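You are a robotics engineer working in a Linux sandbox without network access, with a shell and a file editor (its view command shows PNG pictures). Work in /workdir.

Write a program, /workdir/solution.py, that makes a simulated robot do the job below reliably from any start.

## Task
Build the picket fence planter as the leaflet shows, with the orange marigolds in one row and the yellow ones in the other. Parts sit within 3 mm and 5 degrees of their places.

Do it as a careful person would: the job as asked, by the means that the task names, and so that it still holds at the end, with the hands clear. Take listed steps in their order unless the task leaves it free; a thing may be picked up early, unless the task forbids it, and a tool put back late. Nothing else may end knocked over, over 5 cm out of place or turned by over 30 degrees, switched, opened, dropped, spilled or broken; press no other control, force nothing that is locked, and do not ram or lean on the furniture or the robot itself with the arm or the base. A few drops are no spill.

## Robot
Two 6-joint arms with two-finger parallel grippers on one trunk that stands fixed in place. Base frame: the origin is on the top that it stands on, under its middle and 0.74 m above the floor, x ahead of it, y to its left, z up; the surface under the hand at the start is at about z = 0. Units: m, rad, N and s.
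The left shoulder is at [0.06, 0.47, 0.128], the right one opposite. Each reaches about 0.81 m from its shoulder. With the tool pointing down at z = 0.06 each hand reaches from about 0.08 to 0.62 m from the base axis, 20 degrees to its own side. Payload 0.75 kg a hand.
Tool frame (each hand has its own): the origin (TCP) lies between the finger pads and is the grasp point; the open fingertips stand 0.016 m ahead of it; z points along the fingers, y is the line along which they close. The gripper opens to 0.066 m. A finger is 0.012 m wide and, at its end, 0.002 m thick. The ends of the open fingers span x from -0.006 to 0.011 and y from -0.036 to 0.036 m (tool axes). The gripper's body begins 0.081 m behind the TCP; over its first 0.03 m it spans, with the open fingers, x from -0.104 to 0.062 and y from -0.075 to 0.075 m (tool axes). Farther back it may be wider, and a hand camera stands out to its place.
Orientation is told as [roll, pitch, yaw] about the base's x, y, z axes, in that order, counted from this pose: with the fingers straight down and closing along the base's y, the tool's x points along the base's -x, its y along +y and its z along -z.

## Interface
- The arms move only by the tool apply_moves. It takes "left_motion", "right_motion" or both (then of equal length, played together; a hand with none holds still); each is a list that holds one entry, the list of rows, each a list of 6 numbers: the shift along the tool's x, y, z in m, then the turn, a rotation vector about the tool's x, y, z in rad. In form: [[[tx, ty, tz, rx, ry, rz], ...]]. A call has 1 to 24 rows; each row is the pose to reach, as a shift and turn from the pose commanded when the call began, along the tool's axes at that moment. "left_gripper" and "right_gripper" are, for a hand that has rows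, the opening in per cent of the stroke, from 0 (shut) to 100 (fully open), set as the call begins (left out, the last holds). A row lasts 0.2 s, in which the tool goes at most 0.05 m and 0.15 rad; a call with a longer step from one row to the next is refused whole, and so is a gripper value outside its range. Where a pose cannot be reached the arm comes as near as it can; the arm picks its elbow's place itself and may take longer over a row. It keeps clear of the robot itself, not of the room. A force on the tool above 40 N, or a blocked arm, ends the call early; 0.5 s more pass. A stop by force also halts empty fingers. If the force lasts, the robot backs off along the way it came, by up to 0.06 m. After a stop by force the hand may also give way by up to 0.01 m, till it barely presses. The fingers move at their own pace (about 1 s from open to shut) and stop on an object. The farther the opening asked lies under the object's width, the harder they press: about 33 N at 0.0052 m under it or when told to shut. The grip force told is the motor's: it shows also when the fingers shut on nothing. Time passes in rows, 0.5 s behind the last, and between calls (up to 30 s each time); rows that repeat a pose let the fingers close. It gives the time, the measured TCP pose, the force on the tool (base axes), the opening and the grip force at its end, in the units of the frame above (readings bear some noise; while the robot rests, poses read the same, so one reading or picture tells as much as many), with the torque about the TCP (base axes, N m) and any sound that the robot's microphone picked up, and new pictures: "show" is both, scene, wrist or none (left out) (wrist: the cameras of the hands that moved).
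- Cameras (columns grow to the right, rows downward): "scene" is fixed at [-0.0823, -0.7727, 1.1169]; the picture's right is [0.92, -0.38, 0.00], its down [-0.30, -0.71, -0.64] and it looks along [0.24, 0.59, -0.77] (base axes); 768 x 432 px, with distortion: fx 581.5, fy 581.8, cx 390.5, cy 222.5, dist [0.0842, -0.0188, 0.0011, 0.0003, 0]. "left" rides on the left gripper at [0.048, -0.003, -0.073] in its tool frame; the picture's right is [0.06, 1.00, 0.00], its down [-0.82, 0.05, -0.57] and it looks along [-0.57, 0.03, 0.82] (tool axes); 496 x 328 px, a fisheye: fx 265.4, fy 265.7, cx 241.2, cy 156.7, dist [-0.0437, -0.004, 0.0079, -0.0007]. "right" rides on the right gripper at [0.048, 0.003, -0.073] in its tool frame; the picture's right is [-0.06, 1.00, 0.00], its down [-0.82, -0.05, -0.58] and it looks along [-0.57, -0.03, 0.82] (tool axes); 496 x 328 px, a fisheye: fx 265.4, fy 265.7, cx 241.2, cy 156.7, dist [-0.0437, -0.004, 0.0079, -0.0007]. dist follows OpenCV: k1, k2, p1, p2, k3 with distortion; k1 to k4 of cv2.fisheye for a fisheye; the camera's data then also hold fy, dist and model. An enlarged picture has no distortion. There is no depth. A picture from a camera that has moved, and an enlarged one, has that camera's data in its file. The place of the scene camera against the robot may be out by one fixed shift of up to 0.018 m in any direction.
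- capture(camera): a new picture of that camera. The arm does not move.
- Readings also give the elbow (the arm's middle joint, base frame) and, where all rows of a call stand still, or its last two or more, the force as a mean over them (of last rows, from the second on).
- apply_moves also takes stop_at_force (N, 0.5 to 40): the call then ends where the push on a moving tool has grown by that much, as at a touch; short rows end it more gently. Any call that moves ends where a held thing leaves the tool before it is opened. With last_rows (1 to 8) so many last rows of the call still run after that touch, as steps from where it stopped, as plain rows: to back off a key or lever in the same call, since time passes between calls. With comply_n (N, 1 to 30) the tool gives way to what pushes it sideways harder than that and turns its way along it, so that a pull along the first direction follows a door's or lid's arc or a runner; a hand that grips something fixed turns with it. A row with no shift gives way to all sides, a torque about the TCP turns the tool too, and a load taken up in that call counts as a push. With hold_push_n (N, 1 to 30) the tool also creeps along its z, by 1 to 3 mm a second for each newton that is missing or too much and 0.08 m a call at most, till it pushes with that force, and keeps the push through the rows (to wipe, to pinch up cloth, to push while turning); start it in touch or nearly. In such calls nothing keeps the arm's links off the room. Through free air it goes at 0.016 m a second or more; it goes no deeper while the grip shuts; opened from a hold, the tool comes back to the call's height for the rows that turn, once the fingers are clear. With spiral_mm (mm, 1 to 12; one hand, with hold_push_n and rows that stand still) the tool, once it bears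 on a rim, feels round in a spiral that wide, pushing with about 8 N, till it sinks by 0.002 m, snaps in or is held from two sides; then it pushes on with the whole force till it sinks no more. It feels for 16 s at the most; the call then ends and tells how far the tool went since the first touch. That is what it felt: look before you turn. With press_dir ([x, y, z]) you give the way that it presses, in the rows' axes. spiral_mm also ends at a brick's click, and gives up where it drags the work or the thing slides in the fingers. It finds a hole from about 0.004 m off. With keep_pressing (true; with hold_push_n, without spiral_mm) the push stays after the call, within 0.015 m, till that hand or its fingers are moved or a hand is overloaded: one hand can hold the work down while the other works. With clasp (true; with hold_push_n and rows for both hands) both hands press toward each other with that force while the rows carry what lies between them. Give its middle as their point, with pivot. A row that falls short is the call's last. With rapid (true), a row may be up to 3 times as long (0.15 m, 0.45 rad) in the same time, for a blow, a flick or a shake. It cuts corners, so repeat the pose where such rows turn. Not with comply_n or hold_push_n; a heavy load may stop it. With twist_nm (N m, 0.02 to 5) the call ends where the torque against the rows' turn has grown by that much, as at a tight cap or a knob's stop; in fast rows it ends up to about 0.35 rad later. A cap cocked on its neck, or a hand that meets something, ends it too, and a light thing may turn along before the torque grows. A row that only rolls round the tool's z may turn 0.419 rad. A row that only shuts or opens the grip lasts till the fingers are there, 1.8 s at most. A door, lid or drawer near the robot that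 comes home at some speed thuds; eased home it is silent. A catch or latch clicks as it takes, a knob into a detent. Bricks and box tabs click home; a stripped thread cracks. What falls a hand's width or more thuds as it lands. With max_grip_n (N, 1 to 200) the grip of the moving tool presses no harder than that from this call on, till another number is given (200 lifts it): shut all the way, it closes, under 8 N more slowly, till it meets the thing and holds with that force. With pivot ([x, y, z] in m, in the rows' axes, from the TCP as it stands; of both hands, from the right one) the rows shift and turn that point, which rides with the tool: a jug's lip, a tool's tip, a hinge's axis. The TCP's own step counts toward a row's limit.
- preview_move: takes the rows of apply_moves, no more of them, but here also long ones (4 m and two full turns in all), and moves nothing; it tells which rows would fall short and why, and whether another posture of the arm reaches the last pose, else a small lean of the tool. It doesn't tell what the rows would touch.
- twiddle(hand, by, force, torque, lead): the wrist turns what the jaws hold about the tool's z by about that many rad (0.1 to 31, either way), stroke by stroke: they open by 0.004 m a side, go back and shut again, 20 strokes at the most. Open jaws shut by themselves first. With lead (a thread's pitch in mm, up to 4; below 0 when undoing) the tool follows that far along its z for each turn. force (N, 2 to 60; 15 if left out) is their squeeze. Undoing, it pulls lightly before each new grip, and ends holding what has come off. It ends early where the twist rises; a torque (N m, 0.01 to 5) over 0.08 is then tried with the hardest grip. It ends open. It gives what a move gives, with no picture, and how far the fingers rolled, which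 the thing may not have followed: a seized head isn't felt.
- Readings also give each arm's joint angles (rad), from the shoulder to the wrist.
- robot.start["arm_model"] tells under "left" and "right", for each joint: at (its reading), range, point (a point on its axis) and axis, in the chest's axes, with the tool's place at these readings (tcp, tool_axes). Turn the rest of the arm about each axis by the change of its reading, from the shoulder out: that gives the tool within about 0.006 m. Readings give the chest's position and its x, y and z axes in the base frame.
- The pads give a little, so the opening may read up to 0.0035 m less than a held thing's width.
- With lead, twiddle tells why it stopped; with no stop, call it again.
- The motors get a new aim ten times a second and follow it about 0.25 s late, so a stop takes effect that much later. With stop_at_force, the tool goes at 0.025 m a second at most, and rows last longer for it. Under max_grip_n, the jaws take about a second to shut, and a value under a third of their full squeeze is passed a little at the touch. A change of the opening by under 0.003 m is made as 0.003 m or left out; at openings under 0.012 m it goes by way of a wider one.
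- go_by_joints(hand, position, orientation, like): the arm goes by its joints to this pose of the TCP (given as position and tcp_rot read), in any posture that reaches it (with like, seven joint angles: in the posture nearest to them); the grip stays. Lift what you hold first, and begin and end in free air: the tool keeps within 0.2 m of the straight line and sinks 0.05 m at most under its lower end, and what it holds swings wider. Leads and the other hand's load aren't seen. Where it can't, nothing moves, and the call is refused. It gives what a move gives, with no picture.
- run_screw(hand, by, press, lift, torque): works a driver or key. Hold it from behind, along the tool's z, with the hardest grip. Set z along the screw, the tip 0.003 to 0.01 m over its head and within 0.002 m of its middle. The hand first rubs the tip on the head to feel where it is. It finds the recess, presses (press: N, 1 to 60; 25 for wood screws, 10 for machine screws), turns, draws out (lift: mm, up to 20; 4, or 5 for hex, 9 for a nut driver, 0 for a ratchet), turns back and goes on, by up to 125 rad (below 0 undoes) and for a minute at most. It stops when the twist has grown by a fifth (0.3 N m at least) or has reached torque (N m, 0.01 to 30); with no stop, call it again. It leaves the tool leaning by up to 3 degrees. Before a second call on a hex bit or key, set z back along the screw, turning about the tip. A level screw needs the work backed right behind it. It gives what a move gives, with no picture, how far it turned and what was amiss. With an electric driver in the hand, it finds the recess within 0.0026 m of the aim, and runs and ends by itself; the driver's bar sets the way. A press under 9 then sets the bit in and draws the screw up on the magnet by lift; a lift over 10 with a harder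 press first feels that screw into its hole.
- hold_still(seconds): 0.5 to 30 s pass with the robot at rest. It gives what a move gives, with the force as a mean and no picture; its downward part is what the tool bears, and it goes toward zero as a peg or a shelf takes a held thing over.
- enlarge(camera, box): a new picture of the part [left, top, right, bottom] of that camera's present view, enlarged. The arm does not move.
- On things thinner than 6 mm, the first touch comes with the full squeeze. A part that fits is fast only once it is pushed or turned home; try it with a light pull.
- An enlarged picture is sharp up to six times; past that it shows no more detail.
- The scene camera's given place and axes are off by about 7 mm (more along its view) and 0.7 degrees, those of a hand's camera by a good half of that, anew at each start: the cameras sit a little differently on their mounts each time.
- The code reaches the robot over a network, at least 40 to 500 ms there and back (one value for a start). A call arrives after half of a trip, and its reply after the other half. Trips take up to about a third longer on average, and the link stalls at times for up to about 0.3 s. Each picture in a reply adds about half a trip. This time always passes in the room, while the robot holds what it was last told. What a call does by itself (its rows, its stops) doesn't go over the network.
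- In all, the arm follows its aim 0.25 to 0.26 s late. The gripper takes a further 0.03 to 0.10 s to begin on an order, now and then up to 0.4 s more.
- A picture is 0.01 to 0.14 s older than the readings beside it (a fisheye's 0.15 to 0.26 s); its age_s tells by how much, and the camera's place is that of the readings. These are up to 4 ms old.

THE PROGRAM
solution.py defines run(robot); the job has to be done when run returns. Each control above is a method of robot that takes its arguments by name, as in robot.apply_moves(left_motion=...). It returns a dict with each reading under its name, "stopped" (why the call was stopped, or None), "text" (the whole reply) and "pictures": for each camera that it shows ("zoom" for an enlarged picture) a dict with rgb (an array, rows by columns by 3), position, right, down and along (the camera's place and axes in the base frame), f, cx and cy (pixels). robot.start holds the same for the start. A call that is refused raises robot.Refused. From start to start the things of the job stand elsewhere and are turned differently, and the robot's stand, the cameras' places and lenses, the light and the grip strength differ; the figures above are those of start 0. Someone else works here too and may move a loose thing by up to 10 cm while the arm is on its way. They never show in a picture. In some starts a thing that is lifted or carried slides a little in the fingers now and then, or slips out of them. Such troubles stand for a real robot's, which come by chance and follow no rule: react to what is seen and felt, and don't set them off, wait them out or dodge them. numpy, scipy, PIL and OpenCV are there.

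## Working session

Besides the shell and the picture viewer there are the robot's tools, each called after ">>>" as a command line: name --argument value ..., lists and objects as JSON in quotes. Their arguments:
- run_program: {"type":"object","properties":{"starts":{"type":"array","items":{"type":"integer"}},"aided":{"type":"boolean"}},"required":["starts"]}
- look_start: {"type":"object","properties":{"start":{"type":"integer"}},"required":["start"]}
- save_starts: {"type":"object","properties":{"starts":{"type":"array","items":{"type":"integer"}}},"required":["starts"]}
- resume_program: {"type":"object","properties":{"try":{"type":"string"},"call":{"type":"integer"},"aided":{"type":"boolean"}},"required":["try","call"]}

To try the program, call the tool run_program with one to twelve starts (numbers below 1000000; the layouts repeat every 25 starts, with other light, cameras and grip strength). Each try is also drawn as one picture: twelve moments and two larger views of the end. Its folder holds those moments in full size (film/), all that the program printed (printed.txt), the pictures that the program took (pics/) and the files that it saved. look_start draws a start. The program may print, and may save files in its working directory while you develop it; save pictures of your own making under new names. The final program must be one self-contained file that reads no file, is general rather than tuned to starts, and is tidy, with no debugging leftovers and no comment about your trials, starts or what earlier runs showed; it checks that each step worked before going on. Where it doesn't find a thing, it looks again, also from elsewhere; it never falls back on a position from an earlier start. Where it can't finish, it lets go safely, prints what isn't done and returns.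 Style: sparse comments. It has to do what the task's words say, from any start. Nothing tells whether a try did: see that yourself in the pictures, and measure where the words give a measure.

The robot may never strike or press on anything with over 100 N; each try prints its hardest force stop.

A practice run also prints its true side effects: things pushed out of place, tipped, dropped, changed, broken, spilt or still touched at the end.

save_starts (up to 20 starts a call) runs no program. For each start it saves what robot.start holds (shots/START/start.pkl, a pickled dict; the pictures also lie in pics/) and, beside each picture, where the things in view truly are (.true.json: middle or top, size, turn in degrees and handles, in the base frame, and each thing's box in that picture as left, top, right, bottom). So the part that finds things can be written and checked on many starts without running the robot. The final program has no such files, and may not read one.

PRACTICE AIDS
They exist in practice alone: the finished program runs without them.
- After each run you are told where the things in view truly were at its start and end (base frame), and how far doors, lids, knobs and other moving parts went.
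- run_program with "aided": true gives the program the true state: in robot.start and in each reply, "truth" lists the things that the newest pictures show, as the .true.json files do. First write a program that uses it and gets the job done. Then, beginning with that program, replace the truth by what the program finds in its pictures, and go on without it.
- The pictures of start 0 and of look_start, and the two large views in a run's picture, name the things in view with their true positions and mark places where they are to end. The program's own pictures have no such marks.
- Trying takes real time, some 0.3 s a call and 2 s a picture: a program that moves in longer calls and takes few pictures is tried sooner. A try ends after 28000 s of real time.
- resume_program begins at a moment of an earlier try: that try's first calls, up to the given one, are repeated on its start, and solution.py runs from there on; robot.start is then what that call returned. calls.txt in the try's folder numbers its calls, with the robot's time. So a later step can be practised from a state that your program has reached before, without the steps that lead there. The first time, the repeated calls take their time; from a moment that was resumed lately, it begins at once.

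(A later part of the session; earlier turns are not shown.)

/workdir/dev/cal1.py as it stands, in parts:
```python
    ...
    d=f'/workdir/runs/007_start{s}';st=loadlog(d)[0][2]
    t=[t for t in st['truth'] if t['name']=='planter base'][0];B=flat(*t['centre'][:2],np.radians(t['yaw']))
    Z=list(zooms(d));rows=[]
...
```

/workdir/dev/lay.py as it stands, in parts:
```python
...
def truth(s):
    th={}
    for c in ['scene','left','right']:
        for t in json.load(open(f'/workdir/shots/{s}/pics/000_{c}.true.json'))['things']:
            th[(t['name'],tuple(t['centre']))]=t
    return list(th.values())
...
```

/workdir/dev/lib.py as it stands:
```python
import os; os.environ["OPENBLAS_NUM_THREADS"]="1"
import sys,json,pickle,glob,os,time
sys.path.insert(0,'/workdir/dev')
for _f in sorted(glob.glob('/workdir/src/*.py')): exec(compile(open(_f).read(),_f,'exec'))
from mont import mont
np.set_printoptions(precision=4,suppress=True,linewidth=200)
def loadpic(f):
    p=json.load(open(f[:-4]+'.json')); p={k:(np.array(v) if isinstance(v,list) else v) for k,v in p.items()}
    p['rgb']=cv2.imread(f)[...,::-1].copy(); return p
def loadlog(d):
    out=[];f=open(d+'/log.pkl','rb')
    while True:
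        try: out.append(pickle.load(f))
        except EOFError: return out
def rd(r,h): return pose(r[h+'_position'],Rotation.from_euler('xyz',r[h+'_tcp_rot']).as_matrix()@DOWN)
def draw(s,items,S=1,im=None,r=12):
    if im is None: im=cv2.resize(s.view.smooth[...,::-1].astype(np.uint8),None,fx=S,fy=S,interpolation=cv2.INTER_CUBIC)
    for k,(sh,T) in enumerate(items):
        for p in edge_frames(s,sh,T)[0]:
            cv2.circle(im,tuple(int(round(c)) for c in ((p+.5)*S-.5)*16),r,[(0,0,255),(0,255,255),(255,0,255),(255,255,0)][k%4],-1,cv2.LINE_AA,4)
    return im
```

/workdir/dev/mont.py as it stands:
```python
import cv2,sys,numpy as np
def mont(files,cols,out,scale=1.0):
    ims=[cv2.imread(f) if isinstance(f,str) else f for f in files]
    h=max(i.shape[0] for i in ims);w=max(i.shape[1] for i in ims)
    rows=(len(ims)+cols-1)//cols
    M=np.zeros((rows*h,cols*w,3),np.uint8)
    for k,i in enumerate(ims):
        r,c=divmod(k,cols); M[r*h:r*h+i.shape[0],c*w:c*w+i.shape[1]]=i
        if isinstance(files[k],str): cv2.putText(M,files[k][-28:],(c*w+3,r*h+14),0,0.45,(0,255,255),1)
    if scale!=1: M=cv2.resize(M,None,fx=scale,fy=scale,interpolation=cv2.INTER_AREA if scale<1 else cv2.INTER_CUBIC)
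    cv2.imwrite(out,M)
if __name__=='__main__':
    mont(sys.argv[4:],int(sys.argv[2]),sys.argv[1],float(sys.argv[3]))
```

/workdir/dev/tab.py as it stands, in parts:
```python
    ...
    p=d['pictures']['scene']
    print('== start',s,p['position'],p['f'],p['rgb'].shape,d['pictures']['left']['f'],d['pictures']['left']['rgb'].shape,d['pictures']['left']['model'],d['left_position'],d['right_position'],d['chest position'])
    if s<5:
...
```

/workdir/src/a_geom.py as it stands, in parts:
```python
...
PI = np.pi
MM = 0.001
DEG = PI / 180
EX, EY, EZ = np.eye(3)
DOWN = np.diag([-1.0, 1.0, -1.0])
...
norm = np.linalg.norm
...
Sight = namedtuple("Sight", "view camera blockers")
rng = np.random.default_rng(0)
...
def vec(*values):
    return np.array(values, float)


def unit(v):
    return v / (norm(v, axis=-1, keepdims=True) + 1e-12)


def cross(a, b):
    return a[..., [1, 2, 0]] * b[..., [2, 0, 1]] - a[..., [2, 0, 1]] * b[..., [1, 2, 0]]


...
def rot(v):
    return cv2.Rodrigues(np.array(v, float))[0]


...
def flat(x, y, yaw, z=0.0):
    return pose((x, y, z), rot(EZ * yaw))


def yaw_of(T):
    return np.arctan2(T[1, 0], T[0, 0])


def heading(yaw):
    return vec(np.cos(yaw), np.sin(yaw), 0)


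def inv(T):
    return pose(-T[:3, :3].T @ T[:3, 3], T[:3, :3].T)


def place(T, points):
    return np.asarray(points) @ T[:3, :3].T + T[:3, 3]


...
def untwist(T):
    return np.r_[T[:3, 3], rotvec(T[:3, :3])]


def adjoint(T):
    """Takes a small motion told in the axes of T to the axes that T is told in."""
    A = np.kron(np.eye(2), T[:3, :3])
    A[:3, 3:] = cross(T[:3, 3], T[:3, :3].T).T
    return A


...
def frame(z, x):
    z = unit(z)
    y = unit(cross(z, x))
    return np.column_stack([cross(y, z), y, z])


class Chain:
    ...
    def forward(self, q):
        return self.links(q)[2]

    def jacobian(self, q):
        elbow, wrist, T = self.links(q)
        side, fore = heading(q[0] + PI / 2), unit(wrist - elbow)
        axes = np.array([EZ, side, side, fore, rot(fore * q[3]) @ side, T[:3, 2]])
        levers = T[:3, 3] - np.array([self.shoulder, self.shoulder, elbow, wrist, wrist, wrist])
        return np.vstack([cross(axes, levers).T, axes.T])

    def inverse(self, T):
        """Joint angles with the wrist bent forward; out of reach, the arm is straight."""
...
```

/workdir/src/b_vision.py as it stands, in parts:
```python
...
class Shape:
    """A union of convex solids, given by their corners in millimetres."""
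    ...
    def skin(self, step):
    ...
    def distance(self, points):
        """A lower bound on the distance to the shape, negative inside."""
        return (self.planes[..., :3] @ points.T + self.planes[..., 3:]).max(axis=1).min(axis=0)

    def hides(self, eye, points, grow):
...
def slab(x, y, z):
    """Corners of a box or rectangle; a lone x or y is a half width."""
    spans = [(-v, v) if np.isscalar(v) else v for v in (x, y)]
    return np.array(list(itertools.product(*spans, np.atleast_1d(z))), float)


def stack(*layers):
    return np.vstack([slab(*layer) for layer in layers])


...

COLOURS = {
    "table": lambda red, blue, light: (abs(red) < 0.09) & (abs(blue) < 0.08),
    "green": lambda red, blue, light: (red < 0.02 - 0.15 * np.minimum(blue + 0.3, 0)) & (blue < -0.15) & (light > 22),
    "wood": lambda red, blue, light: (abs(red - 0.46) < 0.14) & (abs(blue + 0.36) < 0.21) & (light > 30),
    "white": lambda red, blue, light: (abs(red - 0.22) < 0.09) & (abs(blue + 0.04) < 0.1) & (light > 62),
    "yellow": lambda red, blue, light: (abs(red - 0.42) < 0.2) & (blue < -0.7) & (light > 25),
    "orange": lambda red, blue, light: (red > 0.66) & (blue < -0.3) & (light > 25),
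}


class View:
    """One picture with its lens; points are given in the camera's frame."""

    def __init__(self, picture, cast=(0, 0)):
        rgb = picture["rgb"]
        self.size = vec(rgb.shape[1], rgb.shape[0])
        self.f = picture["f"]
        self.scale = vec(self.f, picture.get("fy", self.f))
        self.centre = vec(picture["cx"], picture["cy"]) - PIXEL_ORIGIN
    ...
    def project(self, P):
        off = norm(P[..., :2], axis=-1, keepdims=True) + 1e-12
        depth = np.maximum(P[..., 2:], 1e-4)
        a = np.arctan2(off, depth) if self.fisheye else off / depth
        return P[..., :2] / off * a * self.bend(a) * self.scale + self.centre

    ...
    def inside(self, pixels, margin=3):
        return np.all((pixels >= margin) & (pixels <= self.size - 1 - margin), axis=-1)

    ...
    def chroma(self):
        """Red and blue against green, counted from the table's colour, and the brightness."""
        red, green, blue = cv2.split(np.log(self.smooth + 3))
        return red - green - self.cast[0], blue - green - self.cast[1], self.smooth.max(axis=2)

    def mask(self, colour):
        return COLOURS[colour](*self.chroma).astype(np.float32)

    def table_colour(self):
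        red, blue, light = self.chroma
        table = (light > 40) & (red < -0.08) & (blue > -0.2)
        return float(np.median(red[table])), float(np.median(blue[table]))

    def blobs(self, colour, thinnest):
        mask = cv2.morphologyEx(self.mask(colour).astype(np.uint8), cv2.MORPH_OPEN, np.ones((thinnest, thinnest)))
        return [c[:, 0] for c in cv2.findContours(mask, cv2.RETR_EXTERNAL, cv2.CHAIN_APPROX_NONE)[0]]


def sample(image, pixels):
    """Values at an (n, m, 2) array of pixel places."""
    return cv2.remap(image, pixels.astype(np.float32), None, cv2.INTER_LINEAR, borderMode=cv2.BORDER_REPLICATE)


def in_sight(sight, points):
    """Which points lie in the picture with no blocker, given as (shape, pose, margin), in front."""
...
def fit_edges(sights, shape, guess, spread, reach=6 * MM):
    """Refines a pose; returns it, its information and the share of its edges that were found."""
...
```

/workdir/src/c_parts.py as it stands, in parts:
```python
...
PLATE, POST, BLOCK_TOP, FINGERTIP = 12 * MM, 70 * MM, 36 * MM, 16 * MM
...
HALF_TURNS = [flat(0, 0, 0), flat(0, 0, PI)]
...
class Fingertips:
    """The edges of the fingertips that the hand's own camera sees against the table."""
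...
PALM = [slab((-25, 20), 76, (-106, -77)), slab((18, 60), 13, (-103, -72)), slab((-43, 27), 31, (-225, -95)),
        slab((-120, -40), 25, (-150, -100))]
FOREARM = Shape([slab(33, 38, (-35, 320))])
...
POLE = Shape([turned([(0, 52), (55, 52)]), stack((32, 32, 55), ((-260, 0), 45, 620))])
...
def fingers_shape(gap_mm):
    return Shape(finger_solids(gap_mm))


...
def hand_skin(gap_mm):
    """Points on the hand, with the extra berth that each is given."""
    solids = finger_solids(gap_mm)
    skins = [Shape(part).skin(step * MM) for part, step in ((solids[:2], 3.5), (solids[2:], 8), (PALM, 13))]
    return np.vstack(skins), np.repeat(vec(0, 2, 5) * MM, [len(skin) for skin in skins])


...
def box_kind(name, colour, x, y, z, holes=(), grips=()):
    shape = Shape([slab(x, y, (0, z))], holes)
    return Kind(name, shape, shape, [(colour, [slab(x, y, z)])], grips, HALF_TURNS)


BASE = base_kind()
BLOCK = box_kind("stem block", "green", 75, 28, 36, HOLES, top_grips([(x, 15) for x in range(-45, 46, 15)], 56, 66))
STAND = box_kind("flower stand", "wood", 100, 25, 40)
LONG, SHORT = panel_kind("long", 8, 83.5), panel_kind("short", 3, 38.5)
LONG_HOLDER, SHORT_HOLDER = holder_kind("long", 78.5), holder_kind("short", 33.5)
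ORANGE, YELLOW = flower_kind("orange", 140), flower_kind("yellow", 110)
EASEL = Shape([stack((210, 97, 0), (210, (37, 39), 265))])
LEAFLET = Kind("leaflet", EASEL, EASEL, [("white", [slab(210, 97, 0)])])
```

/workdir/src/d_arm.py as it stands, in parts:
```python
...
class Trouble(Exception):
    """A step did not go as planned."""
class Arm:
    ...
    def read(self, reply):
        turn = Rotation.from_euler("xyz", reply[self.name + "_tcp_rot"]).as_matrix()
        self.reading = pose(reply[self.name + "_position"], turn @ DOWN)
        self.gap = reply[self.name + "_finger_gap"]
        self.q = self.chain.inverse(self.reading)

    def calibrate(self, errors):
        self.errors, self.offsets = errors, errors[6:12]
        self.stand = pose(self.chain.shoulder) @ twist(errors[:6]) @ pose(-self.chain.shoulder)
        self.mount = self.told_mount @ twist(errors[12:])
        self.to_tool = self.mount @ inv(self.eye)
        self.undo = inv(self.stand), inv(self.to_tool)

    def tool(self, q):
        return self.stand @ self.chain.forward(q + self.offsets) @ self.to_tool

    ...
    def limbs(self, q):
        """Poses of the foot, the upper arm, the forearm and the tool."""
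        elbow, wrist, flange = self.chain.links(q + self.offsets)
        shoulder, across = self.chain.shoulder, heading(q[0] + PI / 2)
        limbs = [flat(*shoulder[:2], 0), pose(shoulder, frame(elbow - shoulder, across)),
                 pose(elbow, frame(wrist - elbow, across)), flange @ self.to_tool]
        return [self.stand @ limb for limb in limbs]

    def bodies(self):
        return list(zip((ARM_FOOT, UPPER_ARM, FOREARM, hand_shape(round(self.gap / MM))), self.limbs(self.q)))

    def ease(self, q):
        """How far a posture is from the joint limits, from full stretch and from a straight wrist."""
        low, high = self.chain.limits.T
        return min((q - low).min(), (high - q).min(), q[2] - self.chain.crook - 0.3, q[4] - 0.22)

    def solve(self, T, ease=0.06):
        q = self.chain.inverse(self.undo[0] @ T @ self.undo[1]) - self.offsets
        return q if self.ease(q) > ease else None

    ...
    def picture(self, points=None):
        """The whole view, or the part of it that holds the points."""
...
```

```bash
cd /workdir && python - <<'E'
s=open('/workdir/src/b_vision.py').read()
a=s.index('COLOURS = {');b=s.index('class View')
s=s[:a]+'''COLOURS = {
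    "green": lambda red, blue, light: (red < 0.0) & (blue < -0.15) & (light > 0.2),
    "wood": lambda red, blue, light: (abs(red - 0.46) < 0.14) & (abs(blue + 0.36) < 0.21) & (light > 0.35),
    "white": lambda red, blue, light: (abs(red - 0.22) < 0.09) & (abs(blue + 0.04) < 0.1) & (light > 0.7),
    "yellow": lambda red, blue, light: (abs(red - 0.42) < 0.2) & (blue < -0.7) & (light > 0.25),
    "orange": lambda red, blue, light: (red > 0.66) & (blue < -0.3) & (light > 0.25),
}


'''+s[b:]
s=s.replace('''        """Red and blue against green, counted from the table's colour, and the brightness."""
        red, green, blue = cv2.split(np.log(self.smooth + 3))
        return red - green - self.cast[0], blue - green - self.cast[1], self.smooth.max(axis=2)
''','''        """Red and blue against green, and the brightness, all counted from the table's."""
        red, green, blue = cv2.split(np.log(self.smooth + 3))
        red, blue, light = red - green - self.cast[0], blue - green - self.cast[1], self.smooth.max(axis=2)
        table = (np.abs(red) < 0.06) & (np.abs(blue) < 0.06)
        return red, blue, light / (np.median(light[table]) if table.mean() > 0.03 else 100)
''').replace('''        red, blue, light = self.chroma
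        table = (light > 40) &''','''        red, blue, _ = self.chroma
        table = (self.smooth[..., 1] > 40) &''')
open('/workdir/src/b_vision.py','w').write(s)
s=open('/workdir/src/c_parts.py').read()
s=s.replace('LONG, SHORT = ','CARTON = box_kind("carton", "wood", 100, 70, 110)\nLONG, SHORT = ').replace('tilt))) \n','tilt)))\n')
open('/workdir/src/c_parts.py','w').write(s)
E
cat > src/e_scene.py <<'E'


# ---------------------------------------------------------------- what is where

Look = namedtuple("Look", "arm q view gap other_q other_bodies")
Mark = namedtuple("Mark", "arm q spot seen weight")
ON_TABLE = vec(5 * MM, 5 * MM, 0.5 * MM, 0.003, 0.003, 0.05)
CELL = 4 * MM
GRID = np.stack(np.meshgrid(np.arange(-0.1, 0.9, CELL), np.arange(-0.8, 0.64, CELL), [0], indexing="ij"), -1)[:, :, 0]


class Spot:
    """A place where a thing rests."""

    def __init__(self, T):
        self.pose = T


class Thing:
    """A thing at a spot, in a hand or on another thing."""

    def __init__(self, kind, parent=None, local=None):
        self.kind, self.parent, self.local = kind, parent, local

    @property
    def known(self):
        return self.parent is not None and getattr(self.parent, "known", True)

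    @property
    def pose(self):
        return self.parent.pose @ self.local

    def put(self, T, parent=None):
        self.parent = parent or Spot(T)
        self.local = inv(self.parent.pose) @ T

    def points(self, step=12 * MM):
        return place(self.pose, self.kind.hull.skin(step))


def level(T):
    return flat(T[0, 3], T[1, 3], yaw_of(T))


def stalk_pose(shape, heart, axis):
    return pose(heart - shape.heart * axis, frame(axis, vec(1e-4, 0, -1)))


class Scene:
    """The things on the table and the calibration of both arms, from the hands' pictures."""

    def __init__(self, robot):
        self.robot = robot
        self.arms = [Arm(self.call, robot.start, name) for name in ("left", "right")]
        self.base, self.block, self.leaflet, self.carton = map(Thing, (BASE, BLOCK, LEAFLET, CARTON))
        self.stands = [Thing(STAND), Thing(STAND)]
        self.holders = [Thing(LONG_HOLDER), Thing(SHORT_HOLDER)]
        self.panels = [Thing(kind, holder, pose(vec(0, y, 8) * MM))
                       for kind, holder in zip((LONG, SHORT), self.holders) for y in (28, -28)]
        self.flowers = [Thing(kind) for kind in (ORANGE, YELLOW) for _ in range(3)]
        self.things = [self.block, self.leaflet, self.base, *self.holders, *self.stands, self.carton,
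                       *self.panels, *self.flowers]
        self.marks = []

    def call(self, control, **arguments):
        try:
            reply = getattr(self.robot, control)(**arguments)
        except self.robot.Refused as refusal:
            raise Trouble(f"{control} was refused: {refusal}") from refusal
        if "left_position" in reply:
            for arm in self.arms:
                arm.read(reply)
        return reply

    def other(self, arm):
        return self.arms[arm is self.arms[0]]

    def look(self, arm, points=None):
        view, other = arm.picture(points), self.other(arm)
        return Look(arm, arm.chain.inverse(view.told @ inv(arm.told_mount)), view, arm.gap, other.q, other.bodies())

    def blockers(self, skip):
        return [(t.kind.hull, t.pose, 0.8 * MM) for t in self.things if t.known and t not in skip]

    def sight(self, look, skip, camera=None):
        camera = look.arm.tool(look.q) @ look.arm.eye if camera is None else camera
        robot = [(fingers_shape(round(look.gap / MM)), camera @ inv(look.arm.eye)), *look.other_bodies]
        return Sight(look.view, camera, [(*body, 1.5 * MM) for body in robot] + self.blockers(skip))

    def mark(self, look, thing, fit):
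        """Takes a thing at rest as a landmark."""
        seen = inv(look.arm.tool(look.q) @ look.arm.eye) @ fit.pose
        A = adjoint(inv(seen))
        jitter = A @ np.diag(np.repeat([0.2 * MM, 0.0006], 3) ** 2) @ A.T + np.diag(np.repeat([0.1 * MM, 0.001], 3) ** 2)
        self.marks.append(Mark(look.arm, look.q, thing.parent, seen, fit.info @ np.linalg.inv(np.eye(6) + jitter @ fit.info)))

    def adjust(self, rounds=1):
        """Fits the arms' errors and the landmarks' places to all the marks."""
        spots = list(dict.fromkeys(mark.spot for mark in self.marks))
        stiff = np.diag(np.r_[Arm.SPREAD, Arm.SPREAD, np.ones(3 * len(spots))] ** -2)
        weights = np.array([mark.weight for mark in self.marks])
        for _ in range(rounds):
            J, miss = np.zeros((len(self.marks), 6, len(stiff))), np.zeros((len(self.marks), 6))
            for k, (arm, q, spot, seen, _) in enumerate(self.marks):
                flange = arm.chain.forward(q + arm.offsets)
                back = inv(flange @ arm.mount @ seen)
                first, place_at = 18 * self.arms.index(arm), 36 + 3 * spots.index(spot)
                J[k, :, first:first + 18] = np.hstack([
                    adjoint(back @ pose(arm.chain.shoulder)),
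                    adjoint(back @ pose(flange[:3, 3])) @ arm.chain.jacobian(q + arm.offsets), adjoint(inv(seen))])
                J[k, [0, 1, 5], place_at + np.arange(3)] = -1
                miss[k] = untwist(back @ inv(arm.stand) @ spot.pose)
            errors = np.r_[self.arms[0].errors, self.arms[1].errors, np.zeros(3 * len(spots))]
            trust = np.ones(len(J))
            for power in (0.5, 0.5, 0.5, 0.5, 1, 1, 1, 1):
                weighted = ((weights * trust[:, None, None]) @ J).reshape(-1, len(stiff)).T
                step = np.linalg.solve(weighted @ J.reshape(-1, len(stiff)) + stiff, weighted @ miss.ravel() - stiff @ errors)
                left = miss - J @ step
                trust = (1 + np.einsum("ki,kij,kj->k", left, weights, left) / 20) ** -power
            for arm, new in zip(self.arms, (errors + step)[:36].reshape(2, 18)):
                arm.calibrate(new)
            for spot, move in zip(spots, step[36:].reshape(-1, 3)):
                spot.pose = spot.pose @ flat(*move)

    def spot_block(self, look):
        """Finds the block by its colour in one picture, which needs no calibration."""
        sight, fits = self.sight(look, self.things), []
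        eye = sight.camera[:3, 3]
        for blob in look.view.blobs("green", 1 + 2 * int(look.view.f / 70)):
            rays = look.view.rays(blob) @ sight.camera[:3, :3].T
            if rays[:, 2].max() > -0.35 or not look.view.inside(blob).all():
                continue
            outline = eye + rays * (BLOCK_TOP / 2 - eye[2]) / rays[:, 2:]
            (x, y), sides, angle = cv2.minAreaRect((outline[:, :2] / MM).astype(np.float32))
            if 120 < max(sides) < 230 and 45 < min(sides) < 125:
                guess = flat(x * MM, y * MM, (angle + 90 * (sides[1] > sides[0])) * DEG)
                if self.block.known:
                    guess = nearest(guess, HALF_TURNS, self.block.pose)
                fit = fit_edges([sight], BLOCK.shape, guess, vec(6 * MM, 6 * MM, 12 * MM, 0.06, 0.06, 0.08), 20 * MM)
                fits.append(fit_edges([sight], BLOCK.shape, fit.pose, (8 * MM, 0.05)))
        fit = max(fits, key=lambda f: f.share * f.count, default=None)
        if fit is None or fit.share < 0.55 or fit.count < 200:
            return False
        if not self.block.known:
            self.block.put(level(fit.pose))
        self.mark(look, self.block, fit)
        self.adjust(3)
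        return True


def nearest(T, turns, goal):
    return min((T @ turn for turn in turns), key=lambda option: norm(option[:3, :3] - goal[:3, :3]))


class Survey:
    """Finds things in a set of overview pictures."""

    def __init__(self, scene, looks):
        self.scene, self.looks, self.plans = scene, looks, {}
        self.sights = [scene.sight(look, scene.things) for look in looks]
        self.clear = [self.clear_pixels(sight) for sight in self.sights]

    @staticmethod
    def clear_pixels(sight):
        width, height = sight.view.size.astype(int)
        pixels = np.stack(np.meshgrid(np.arange(1.5, width, 4), np.arange(1.5, height, 4)), axis=-1)
        seen = in_sight(sight, place(sight.camera, sight.view.rays(pixels.reshape(-1, 2))))
        return cv2.resize(seen.reshape(pixels.shape[:2]).astype(np.float32), (width, height))

    def plan(self, colour, z):
        """From above: the share of the pictures that show this colour at the height z."""
        if (colour, z) not in self.plans:
            total = np.zeros((*GRID.shape[:2], 2), np.float32)
            for sight, clear in zip(self.sights, self.clear):
                points = place(inv(sight.camera), GRID + z * EZ)
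                both = sample(np.dstack([sight.view.mask(colour) * clear, clear]), sight.view.project(points))
                total += both * ((sight.camera[2, 3] - z) / norm(points, axis=2, keepdims=True)) ** 2
            self.plans[colour, z] = total[..., 0] / (total[..., 1] + 0.1)
        return self.plans[colour, z]

    def places(self, patches, count, span):
        """The likeliest places of a thing with these patches of colour."""
        radius = 5 + int(max(norm(p[:, :2], axis=1).max() for _, group in patches for p in group) * MM / CELL)
        yaws, scores = np.arange(0, span, 5 * DEG), []
        for yaw in yaws:
            score = 0
            for colour, group in patches:
                stamp = np.zeros((2 * radius + 1,) * 2, np.uint8)
                for patch in group:
                    corners = place(flat(0, 0, yaw), patch)[:, 1::-1] * MM / CELL + radius
                    cv2.fillConvexPoly(stamp, cv2.convexHull(np.rint(corners * 16).astype(np.int32)), 1, shift=4)
                rim = cv2.dilate(stamp, np.ones((7, 7))) - stamp
                score += cv2.filter2D(self.plan(colour, round(group[0][0, 2]) * MM), -1, stamp / stamp.sum() - 0.8 * rim / rim.sum())
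            scores.append(score / len(patches))
        best, turn = np.max(scores, axis=0), np.argmax(scores, axis=0)
        peaks = np.argwhere((best == ndimage.maximum_filter(best, 9)) & (best > 0.12))
        peaks = sorted(map(tuple, peaks), key=lambda cell: -best[cell])[:count]
        return [(best[cell], flat(*GRID[cell][:2], yaws[turn[cell]])) for cell in peaks]

    def fit(self, thing, spread, reach):
        sights = [self.scene.sight(look, [thing]) for look in self.looks]
        points = thing.points(25 * MM)
        sights.sort(key=lambda s: -in_sight(s, points).mean() / norm(s.camera[:3, 3] - points.mean(axis=0)))
        return fit_edges(sights[:5], thing.kind.shape, thing.pose, spread, reach)

    def taken(self, thing):
        others = [t for t in self.scene.things if t.known and thing not in (t, t.parent)]
        middle = thing.points().mean(axis=0)[None]
        return any(t.kind.hull.distance(place(inv(t.pose), middle))[0] < 0 for t in others)

    def find(self, thing):
        riders = [t for t in self.scene.things if t.parent is thing]
        patches = list(thing.kind.patches) + [(colour, [place(t.local, p * MM) / MM for p in group])
                                              for t in riders for colour, group in t.kind.patches[-1:]]
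        found = []
        for score, T in self.places(patches, 6, 2 * PI if thing.kind is LEAFLET else PI):
            thing.put(T)
            if not self.taken(thing) and score > 0.75 * max([f[1] for f in found], default=0):
                for turn in HALF_TURNS[:1 + (thing.kind is LEAFLET)]:
                    thing.put(T @ turn)
                    fit = self.fit(thing, ON_TABLE * 1.5, 18 * MM)
                    found.append((fit.share + score, score, level(fit.pose)))
        merit, score, T = max(found, key=lambda f: f[0], default=(0, 0, None))
        thing.parent = None
        if merit > 0.5:
            thing.put(T)
        return merit - score, score

    def hearts(self, colour):
        """Places where the sight lines of flower heads meet, the best supported first."""
        lines = []
        for sight in self.sights:
            for blob in sight.view.blobs(colour, 3):
                centre, radius = cv2.minEnclosingCircle(blob)
                if radius > 3.5:
                    lines.append((sight.camera[:3, 3], sight.camera[:3, :3] @ sight.view.rays(centre), radius / sight.view.f))
        if not lines:
            return
        eyes, rays, sizes = map(np.array, zip(*lines))
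        across = np.eye(3) - rays[:, :, None] * rays[:, None]

        def meet(index):
            low = 0.002 * np.outer(EZ, EZ)
            return np.linalg.solve(across[index].sum(axis=0) + low,
                                   np.einsum("kij,kj->i", across[index], eyes[index]) + low @ EZ * 17 * MM)

        points = np.array([meet([i, j]) for i in range(len(eyes)) for j in range(i + 1)])
        offsets = points[(points[:, 2] > 5 * MM) & (points[:, 2] < 0.2)][:, None] - eyes
        miss, radii = norm(cross(offsets, rays), axis=2), np.sum(offsets * rays, axis=2) * sizes
        support = np.exp(-0.5 * (miss / (4 * MM)) ** 2) * (radii > 9 * MM) * (radii < 32 * MM)
        while support.size and support.sum(axis=1).max() > 0.5:
            best = support.sum(axis=1).argmax()
            yield meet(np.flatnonzero(support[best] >= 0.3 * support[best].max()))
            support[:, miss[best] < 12 * MM] = 0
            support[best] = 0

    @cached_property
    def thin_green(self):
        return [thin_green(sight.view, 9) for sight in self.sights]

    def stem_axis(self, flower, heart):
        shape = flower.kind.shape
        axes = np.array([heading(yaw) * np.cos(rise) + EZ * np.sin(rise) for rise in np.arange(-88, 90, 4) * DEG
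                         for yaw in np.arange(0, 2 * PI, 2.5 * DEG / np.cos(rise))])
        axes = axes[heart[2] - shape.heart * axes[:, 2] > -5 * MM]
        points = heart - axes[:, None] * np.linspace(0.025, shape.heart - 5 * MM, 10)[:, None]
        green, count = 0, 0.3
        for look, image in zip(self.looks, self.thin_green):
            sight = self.scene.sight(look, [flower])
            if in_sight(sight, heart[None])[0]:
                pixels = sight.view.project(place(inv(sight.camera), points))
                clear = sample(self.clear[self.looks.index(look)], pixels)
                green, count = green + sample(image, pixels) * clear, count + clear
        return axes[np.sqrt(green / count + np.zeros(points.shape[:2])).mean(axis=1).argmax()]

    def find_flowers(self, kind):
        out = []
        for heart in self.hearts(kind.name.split()[0]):
            flower = next((f for f in self.scene.flowers if f.kind is kind and not f.known), None)
            if flower is None:
                break
            if any(shape.distance(place(inv(T), heart[None]))[0] < 6 * MM for shape, T, _ in self.scene.blockers([])):
                continue
            flower.put(stalk_pose(kind.shape, heart, self.stem_axis(flower, heart)))
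            fit = self.fit(flower, (5 * MM, 0.06), 12 * MM)
            flower.parent = None
            out.append(fit.share)
            if fit.share > 0.35:
                flower.put(pose(fit.pose[:3, 3], frame(fit.pose[:3, 2], -EZ)))
        return out


def thin_green(view, width):
    red, blue, _ = view.chroma
    green = np.clip(-blue - 1.5 * red, 0, None) * (red < 0.22)
    ridge = cv2.morphologyEx(green.astype(np.float32), cv2.MORPH_TOPHAT, np.ones((width, width)))
    return cv2.GaussianBlur(np.clip(ridge / 0.2 - 0.25, 0, 1), (0, 0), 1)
E
cat > dev/sv1.py <<'E'
from lib import *
from lay import truth
class Fake:
    def __init__(s,d):
        s.log=loadlog(d);s.start=s.log[0][2]
        for h in('left','right'): s.start['pictures'][h]=loadpic(f'{d}/pics/000_{h}.png')
def load(s):
    d=f'/workdir/runs/009_start{s}';R=Fake(d);sc=Scene(R);Z=sorted(glob.glob(d+'/pics/*_zoom.png'));k=0;looks=[]
    F={h:sorted(glob.glob(f'{d}/pics/*_{h}.png'))[1:] for h in('left','right')}
    for n,a,r in R.log[1:]:
        if 't' in r:
            for A in sc.arms: A.read(r)
        if n=='enlarge':
            A=sc.arms[a['camera']=='right']
            if k in(1,3):
                f=fit_edges([Sight(View(loadpic(Z[k])),A.eye,())],Fingertips(A.gap),pose(),(.004,.004),.012);A.eye=inv(f.pose)@A.eye;A.calibrate(A.errors)
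                print('fing',round(f.share,2),end=' ')
            k+=1
        elif a.get('show'):
            A=sc.arms['right_motion' in a];A.picture=lambda p:View(loadpic(F[A.name].pop(0)),A.cast);looks.append(sc.look(A))
    return sc,looks
if __name__=='__main__':
  for s in map(int,sys.argv[1:]):
    sc,looks=load(s);t=time.time()
    import lib;fe=lib.fit_edges;o=[]
    def spy(*a,**k):
        f=fe(*a,**k);o.append(f);return f
    lib.fit_edges=spy;res=[]
    for l in looks:
        o.clear();ok=sc.spot_block(l);res.append('%s%.2f/%d'%('+' if ok else '-',o[-1].share,o[-1].count) if o else '.')
    lib.fit_edges=fe
    print(s,' '.join(res),round(time.time()-t,1))
E
python dev/sv1.py 1 2 3 4 9 10 12 13 14 20 23 24
```

```text
fing 0.99 fing 0.96 1 . . . +0.89/264 . +0.68/208 . . . . . . -0.96/195 . 0.2
fing 0.98 fing 0.99 2 . . . . +0.93/241 +0.72/264 . . . . . . +0.96/241 +0.95/223 0.2
fing 0.97 fing 0.98 3 +0.84/264 . . +0.91/264 . +0.77/207 +0.82/264 . . . +0.91/230 -0.83/185 . +0.96/226 0.4
fing 0.98 fing 0.97 4 +0.85/209 . . +0.95/264 . +0.79/264 -0.84/180 . . . +0.85/255 -0.90/194 +0.91/264 . 0.4
fing 0.98 fing 0.96 9 . . . . . +0.89/264 . . . . +0.91/264 -0.13/219 +0.87/264 . 0.3
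fing 1.0 fing 0.98 10 -0.43/218 . . +0.80/264 . -0.59/197 +0.65/218 . . . +0.94/255 -0.88/198 -0.96/149 +0.92/209 0.4
fing 0.97 fing 0.99 12 +0.89/218 . . +0.91/264 . +0.66/231 +0.75/264 . . . +0.84/248 +0.92/224 -0.71/183 +0.87/222 0.5
fing 0.99 fing 0.99 13 . . . +0.88/264 -0.92/167 +0.68/264 . . . . . +0.92/217 +0.90/264 . 0.3
fing 0.97 fing 0.98 14 . . . +0.86/264 -0.92/132 +0.82/218 . . . . . +0.91/214 +0.84/218 . 0.3
fing 0.92 fing 0.95 20 . . . +0.80/245 -0.89/171 +0.71/264 . . . . +0.92/257 . +0.79/264 . 0.3
fing 0.98 fing 0.99 23 . . . +0.92/264 -0.40/151 +0.78/204 . . . . . . +0.87/264 . 0.3
fing 0.95 fing 0.98 24 . . . . +0.81/264 +0.55/264 . . . . . +0.88/214 +0.96/218 +0.94/223 0.3
```

```bash
cd /workdir && ls src && sed -i 's/fit.share < 0.55 or fit.count < 200/fit.share < 0.6 or fit.count < 160/' src/e_scene.py && cat > dev/sv2.py <<'E'
from sv1 import *
def check(sc,T):
    o=[]
    for t in sc.things:
        key={'base':'planter base','long panel':'long fence panel','short panel':'short fence panel','carton':'stock carton'}.get(t.kind.name,t.kind.name)
        c=(t.kind.hull.low+t.kind.hull.high)/2
        C=[u for u in T if u['name']==key or ('mari' in key and 'mari' in u['name'] and abs(u['size'][2]-2*c[2])<.01)]
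        if not t.known: o.append(key[:5]+':NONE');continue
        if not C: o.append(key[:3]+':?');continue
        o.append('%s:%.0f'%(key[:3],1000*min(norm(place(t.pose,c)-u['centre']) for u in C)))
    return ' '.join(o)
if __name__=='__main__':
  for s in map(int,sys.argv[1:]):
    sc,looks=load(s);t=time.time()
    for l in looks: sc.spot_block(l)
    sv=Survey(sc,looks);o=[]
    for th in sc.things[1:8]: o.append('%.2f/%.2f'%sv.find(th))
    for k in(ORANGE,YELLOW): o.append(str(np.round(sv.find_flowers(k),2)))
    print(s,' '.join(o),round(time.time()-t,1));print('   ',check(sc,truth(s)+[u for n,a,r in sc.robot.log for u in r.get('truth',[])]))
E
python dev/sv2.py 1 3 4 9 12 24 2>&1 | tail -30
```

```text
a_geom.py
b_vision.py
c_parts.py
d_arm.py
e_scene.py
fing 0.99 fing 0.96 Traceback (most recent call last):
  File "/workdir/dev/sv2.py", line 18, in <module>
    for k in(ORANGE,YELLOW): o.append(str(np.round(sv.find_flowers(k),2)))
                                                   ~~~~~~~~~~~~~~~^^^
  File "/workdir/src/e_scene.py", line 284, in find_flowers
    flower.put(stalk_pose(kind.shape, heart, self.stem_axis(flower, heart)))
                                             ~~~~~~~~~~~~~~^^^^^^^^^^^^^^^
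  File "/workdir/src/e_scene.py", line 272, in stem_axis
    clear = sample(self.clear[self.looks.index(look)], pixels)
                              ~~~~~~~~~~~~~~~~^^^^^^
ValueError: The truth value of an array with more than one element is ambiguous. Use a.any() or a.all()
```

```bash
cd /workdir && sed -i 's/for look, image in zip(self.looks, self.thin_green):/for look, image, unhidden in zip(self.looks, self.thin_green, self.clear):/; s/clear = sample(self.clear\[self.looks.index(look)\], pixels)/clear = sample(unhidden, pixels)/' src/e_scene.py && python dev/sv2.py 1 3 4 9 12 24 2>&1 | tail -30
```

```text
fing 0.99 fing 0.96 1 0.56/0.44 0.39/0.65 0.64/0.43 0.62/0.42 0.64/0.66 0.50/0.73 0.22/0.57 [0.49 0.49 0.5 ] [0.48 0.57 0.58] 4.5
    ste:5 lea:10 pla:3 lon:7 sho:701 flo:7 flo:6 sto:58 lon:7 lon:8 sho:687 sho:717 ora:7 ora:7 ora:5 yel:7 yel:14 yel:5
fing 0.97 fing 0.99 3 0.70/0.48 0.48/0.70 0.61/0.56 0.60/0.54 0.90/0.75 0.77/0.72 0.88/0.42 [0.65 0.51 0.45] [0.41 0.56 0.63] 4.6
    ste:7 lea:12 pla:8 lon:6 sho:10 flo:9 flo:7 sto:13 lon:6 lon:6 sho:10 sho:10 ora:9 ora:9 ora:9 yel:8 yel:10 yel:9
fing 0.98 fing 0.97 4 0.39/0.46 0.51/0.72 0.56/0.53 0.58/0.54 0.70/0.79 0.78/0.59 0.61/0.34 [0.43 0.65 0.6 ] [0.45 0.51 0.51] 5.1
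    ste:3 lea:569 pla:3 lon:4 sho:2 flo:3 flo:4 sto:? lon:4 lon:4 sho:2 sho:3 ora:13 ora:3 ora:6 yel:3 yel:5 yel:6
fing 0.98 fing 0.96 9 0.49/0.48 0.45/0.70 0.44/0.51 0.63/0.47 0.66/0.72 0.46/0.60 0.75/0.55 [0.52 0.5  0.59] [0.62 0.58 0.47] 5.2
    ste:8 lea:19 pla:11 lon:20 sho:11 flo:8 flo:14 sto:16 lon:20 lon:19 sho:10 sho:12 ora:12 ora:12 ora:8 yel:8 yel:14 yel:16
fing 0.97 fing 0.99 12 0.31/0.42 0.45/0.73 0.50/0.48 0.63/0.45 0.75/0.80 0.86/0.58 0.58/0.39 [0.59 0.43 0.6 ] [0.55 0.45 0.41] 5.1
    ste:2 lea:535 pla:2 lon:1 sho:637 flo:2 flo:2 sto:? lon:0 lon:0 sho:630 sho:641 ora:2 ora:5 ora:1 yel:2 yel:7 yel:6
fing 0.95 fing 0.98 24 0.60/0.45 0.51/0.72 0.54/0.54 0.31/0.58 0.77/0.76 0.88/0.60 0.64/0.39 [0.52 0.19 0.57] [0.57 0.52 0.44] 4.8
    ste:2 lea:3 pla:2 lon:6 sho:3 flo:3 flo:3 sto:5 lon:5 lon:6 sho:2 sho:3 ora:6 ora:3 orang:NONE yel:4 yel:2 yel:6
```

```bash
cd /workdir && python - <<'E'
s=open('src/e_scene.py').read()
s=s.replace("middle = thing.points().mean(axis=0)[None]","middle = place(thing.pose, [4 * MM * EZ])")
s=s.replace('''            score = 0
            for colour, group in patches:''','''            layers = []
            for colour, group in patches:''').replace('''                score += cv2.filter2D(self.plan(colour, round(group[0][0, 2]) * MM), -1, stamp / stamp.sum() - 0.8 * rim / rim.sum())
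            scores.append(score / len(patches))''','''                kernel = stamp / stamp.sum() - (colour != "table") * 0.8 * rim / rim.sum()
                layers.append(cv2.filter2D(self.plan(colour, round(group[0][0, 2]) * MM), -1, kernel))
            scores.append(np.prod(np.maximum(layers, 0), axis=0) ** (1 / len(layers)))''')
open('src/e_scene.py','w').write(s)
s=open('src/b_vision.py').read()
s=s.replace('COLOURS = {\n','COLOURS = {\n    "table": lambda red, blue, light: (abs(red) < 0.09) & (abs(blue) < 0.08),\n')
open('src/b_vision.py','w').write(s)
s=open('src/c_parts.py').read()
s=s.replace('[("white", [slab(210, 97, 0)])])','''[("white", [slab(210, (-97, 0), 0)]), ("table", [slab(210, (-120, -100), 0)])]
               + [("table", [slab(x, (-97, -20), 0)]) for x in ((215, 240), (-240, -215))])''')
open('src/c_parts.py','w').write(s)
E
sed -i 's/for turn in HALF_TURNS\[:1 + (thing.kind is LEAFLET)\]:/for turn in HALF_TURNS[:1]:/' src/e_scene.py
python dev/sv2.py 1 4 12 20 2>&1 | tail -30
cat > src/f_motion.py <<'E'


# ---------------------------------------------------------------- free space

FAR = 30 * MM
UNSEEN = Shape([slab(1000, 1000, (-10, 150)), stack(((460, 1000), 1000, 0), ((580, 1000), 1000, 280))])
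WALL = Shape([slab((0, 500), 1000, (0, 1500))])


class Room:
    """The obstacles as one arm meets them."""

    def __init__(self, scene, arm, skip=(), alone=False):
        self.arm = arm
        bodies = [(t.kind.hull, t.pose) for t in scene.things if t.known and t not in skip and t.parent is not arm]
        bodies += [(POLE, pose()), arm.bodies()[0]] + scene.other(arm).bodies()[:1 if alone else 4]
        if scene.leaflet.known:
            bodies.append((WALL, pose((scene.leaflet.pose[0, 3] + 0.11) * EX)))
        else:
            bodies.append((UNSEEN, pose()))
        self.bodies = [(shape, inv(T)) for shape, T in bodies]

    def around(self, points, berth=0.0, floor=0.0):
        """The distance from the points to the nearest obstacle, up to FAR."""
        berth = np.broadcast_to(berth, len(points))
        room = min(FAR, (points[:, 2] - berth).min() - floor)
        middle = (points.min(axis=0) + points.max(axis=0)) / 2
        radius = norm(points - middle, axis=1).max() + berth.max()
        for shape, back in self.bodies:
            centre = place(back, middle)
            if room > 0 and norm(centre - np.clip(centre, shape.low, shape.high)) < radius + room:
                local = place(back, points)
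                near = np.all(np.maximum(shape.low - local, local - shape.high) < (room + berth)[:, None], axis=1)
                if near.any():
                    room = min(room, (shape.distance(local[near]) - berth[near]).min())
        return room

    def hand(self, T, gap, floor=0.0):
        points, berth = hand_skin(round(gap / MM))
        return self.around(place(T, points), berth, floor)

    def forearm(self, q):
        _, _, forearm, tool = self.arm.limbs(q)
        own = FOREARM.distance(place(inv(forearm) @ tool, np.vstack([PALM[0], PALM[3]]) * MM)).min()
        return min(self.around(place(forearm, FOREARM.skin(30 * MM)), 5 * MM), 3 * own)

    def posture(self, q):
        arm, T = self.arm, self.arm.tool(q)
        room = min(self.hand(T, arm.gap), self.forearm(q))
        if arm.load:
            room = min(room, self.around(place(T @ arm.load.local, arm.load.kind.hull.skin(8 * MM))))
        return room

    def route(self, goal):
        """Corners of a free way through joint space, or None."""
        arm, start = self.arm, self.arm.q
        ends = [(q, max(self.posture(q), 0) - 2 * MM) for q in (start, goal)]
        lever = vec(0.6, 0.6, 0.45, 0.2, 0.25, 0.12)

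        def free(a, b):
            line = np.linspace(a, b, 2 + int(norm((b - a) * lever) / 0.02))[1:]
            return all(self.posture(q) > min(22 * MM, *(room + 0.1 * norm((q - end) * lever) for end, room in ends))
                       for q in rng.permutation(line))

        raised = [[start - lift * a, goal - lift * b] for lift in np.outer((0.15, 0.3, 0.5), np.eye(6)[1])
                  for a, b in ((1, 0), (0, 1), (1, 1))]
        detours = [[up[0], (up[0] + up[1]) / 2 + rng.normal(size=6) * 0.35 + vec(0, -0.3, 0.3, 0, 0, 0), up[1]]
                   for up in (raised * 6)]
        for vias in [[]] + raised + detours:
            corners = [start] + [q for q in vias if norm(q - start) * norm(q - goal) > 0] + [goal]
            if all(arm.ease(q) > 0 for q in corners[1:-1]) and all(free(a, b) for a, b in zip(corners, corners[1:])):
                return corners[1:]
        return None


def gaze(arm, eye, target, roll, aside):
    """The tool pose that shows the target above the fingertips."""
    ahead = unit(target - eye)
    return pose(eye, frame(ahead, cross(EZ, ahead)) @ rot(EZ * roll) @ rot(EY * aside) @ rot(EX * -0.3)) @ inv(arm.eye)


def vantages(scene, arm, points, skip, earlier=(), distance=0.24):
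    """Postures from which the points are in sight, at an angle to the earlier looks; best first."""
    target, room = points.mean(axis=0), Room(scene, arm)
    blockers = [(shape, inv(T)) for shape, T, *_ in scene.blockers(skip) + scene.other(arm).bodies()]
    blockers = [(shape, back, place(back, points)) for shape, back in blockers]
    before = [unit((look.arm.tool(look.q) @ look.arm.eye)[:3, 3] - target) for look in earlier]
    extent = np.cov(points.T)
    options = []
    for yaw, rise, stretch in itertools.product(np.arange(24) * PI / 12, np.arange(20, 86, 13) * DEG, (0.8, 1, 1.25, 1.6)):
        out = heading(yaw) * np.cos(rise) + EZ * np.sin(rise)
        eye = target + out * distance * stretch
        postures = (arm.solve(gaze(arm, eye, target, roll, aside), 0.12)
                    for roll, aside in ((0, 0), (0.7, 0), (-0.7, 0), (0, 0.4), (0, -0.4), (1.5, 0), (-1.5, 0)))
        q = next((q for q in postures if q is not None), None) if norm(eye - arm.chain.shoulder) < 0.73 else None
        if q is not None:
            hidden = np.any([shape.hides(place(back, eye), local, 3 * MM) for shape, back, local in blockers], axis=0)
            fresh = min([np.arccos(np.clip(out @ b, -1, 1)) for b in before] + [1.0])
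            broadside = np.sqrt(1 - out @ extent @ out / np.trace(extent))
            merit = 3 * (1 - hidden.mean()) + 1.5 * fresh + broadside - abs(np.log(stretch)) - 0.05 * norm(q - arm.q)
            options.append((merit + rng.normal() * 0.03, q))
    options.sort(key=lambda option: -option[0])
    return (q for _, q in options if room.posture(q) > 25 * MM)
E
cat > dev/cov.py <<'E'
from sv1 import *
sc=Scene(Fake('/workdir/runs/009_start1'))
OV=eval(sys.argv[1])
cnt=np.zeros(GRID.shape[:2])
for a in sc.arms:
    sc.other(a).q=sc.other(a).solve(pose((.3,-a.side*.47,.28),DOWN));R=Room(sc,a)
    for x,y,z,w,p in OV:
        T=pose((x,a.side*y,z),rot(EZ*-a.side*w*DEG)@rot(EY*-p*DEG)@DOWN);q=a.solve(T)
        if a.side>0: print((x,y,z,w,p),None if q is None else (q.round(2),round(R.posture(q),3)))
        s=Sight(a.lens,T@a.eye,[(fingers_shape(66),T,.002)]);P=GRID.reshape(-1,3)
        cnt+=(in_sight(s,P)&(norm(P-s.camera[:3,3],axis=1)<.6)).reshape(cnt.shape)
im=cv2.applyColorMap(np.clip(cnt*32,0,255).astype(np.uint8),cv2.COLORMAP_TURBO)
cv2.rectangle(im,(int(.25/CELL),int(.1/CELL)),(int(1.22/CELL),int(.76/CELL)),(255,255,255))
cv2.imwrite('/workdir/pics/cov.png',cv2.resize(im[::-1,::-1],None,fx=1.6,fy=1.6))
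E
python dev/cov.py "[(.3,.47,.3,0,-15),(.46,.4,.32,0,-10),(.4,.2,.33,10,-15),(.36,.17,.33,75,5),(.24,.2,.34,40,-15),(.2,.08,.3,20,0),(.08,.18,.33,10,-20),(.16,.26,.33,100,-5),(.24,.38,.33,60,-20),(.42,.36,.33,95,-15)]"
```

```text
fing 0.99 fing 0.96 1 0.56/0.68 0.39/0.65 0.64/0.43 0.43/0.50 0.64/0.66 0.50/0.73 0.22/0.57 [0.49 0.49 0.5 ] [0.48 0.56 0.58] 5.2
    ste:5 lea:10 pla:3 lon:7 sho:2 flo:7 flo:6 sto:60 lon:7 lon:8 sho:2 sho:2 ora:7 ora:6 ora:5 yel:7 yel:14 yel:5
fing 0.98 fing 0.97 4 0.64/0.68 0.51/0.72 0.57/0.52 0.58/0.54 0.69/0.78 0.75/0.60 0.25/0.40 [0.45 0.64 0.61] [0.45 0.52 0.51] 5.5
    ste:3 lea:5 pla:3 lon:3 sho:1 flo:3 flo:4 sto:? lon:4 lon:4 sho:1 sho:2 ora:20 ora:2 ora:7 yel:3 yel:4 yel:6
fing 0.97 fing 0.99 12 0.66/0.72 0.45/0.73 0.50/0.47 0.39/0.57 0.75/0.80 0.86/0.58 0.62/0.39 [0.59 0.43 0.6 ] [0.55 0.45 0.41] 5.6
    ste:1 lea:5 pla:2 lon:1 sho:3 flo:2 flo:2 sto:? lon:0 lon:0 sho:3 sho:3 ora:2 ora:5 ora:1 yel:2 yel:7 yel:6
fing 0.92 fing 0.95 20 0.48/0.77 0.41/0.71 0.55/0.54 0.47/0.54 0.76/0.64 0.57/0.76 0.65/0.42 [0.48 0.51 0.52] [0.49 0.6  0.5 ] 5.2
    ste:6 lea:9 pla:6 lon:10 sho:7 flo:8 flo:6 sto:14 lon:10 lon:11 sho:7 sho:7 ora:4 ora:10 ora:7 yel:9 yel:9 yel:6
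(0.3, 0.47, 0.3, 0, -15) (array([ 0.  , -0.2 ,  1.57,  0.  ,  2.03,  0.  ]), 0.03)
(0.46, 0.4, 0.32, 0, -10) None
(0.4, 0.2, 0.33, 10, -15) None
(0.36, 0.17, 0.33, 75, 5) (array([-0.77,  0.28,  0.84, -0.05,  1.94,  0.52]), 0.03)
(0.24, 0.2, 0.34, 40, -15) None
(0.2, 0.08, 0.3, 20, 0) (array([-1.22,  0.25,  1.  ,  0.  ,  1.9 , -0.87]), 0.03)
(0.08, 0.18, 0.33, 10, -20) (array([-1.28, -0.11,  1.39, -0.34,  1.99, -1.23]), 0.03)
(0.16, 0.26, 0.33, 100, -5) (array([-1.17, -0.31,  1.55,  0.05,  1.97,  0.59]), 0.03)
(0.24, 0.38, 0.33, 60, -20) None
(0.42, 0.36, 0.33, 95, -15) (array([-0.43,  0.18,  1.02,  0.27,  2.02,  1.34]), np.float64(0.027))
```

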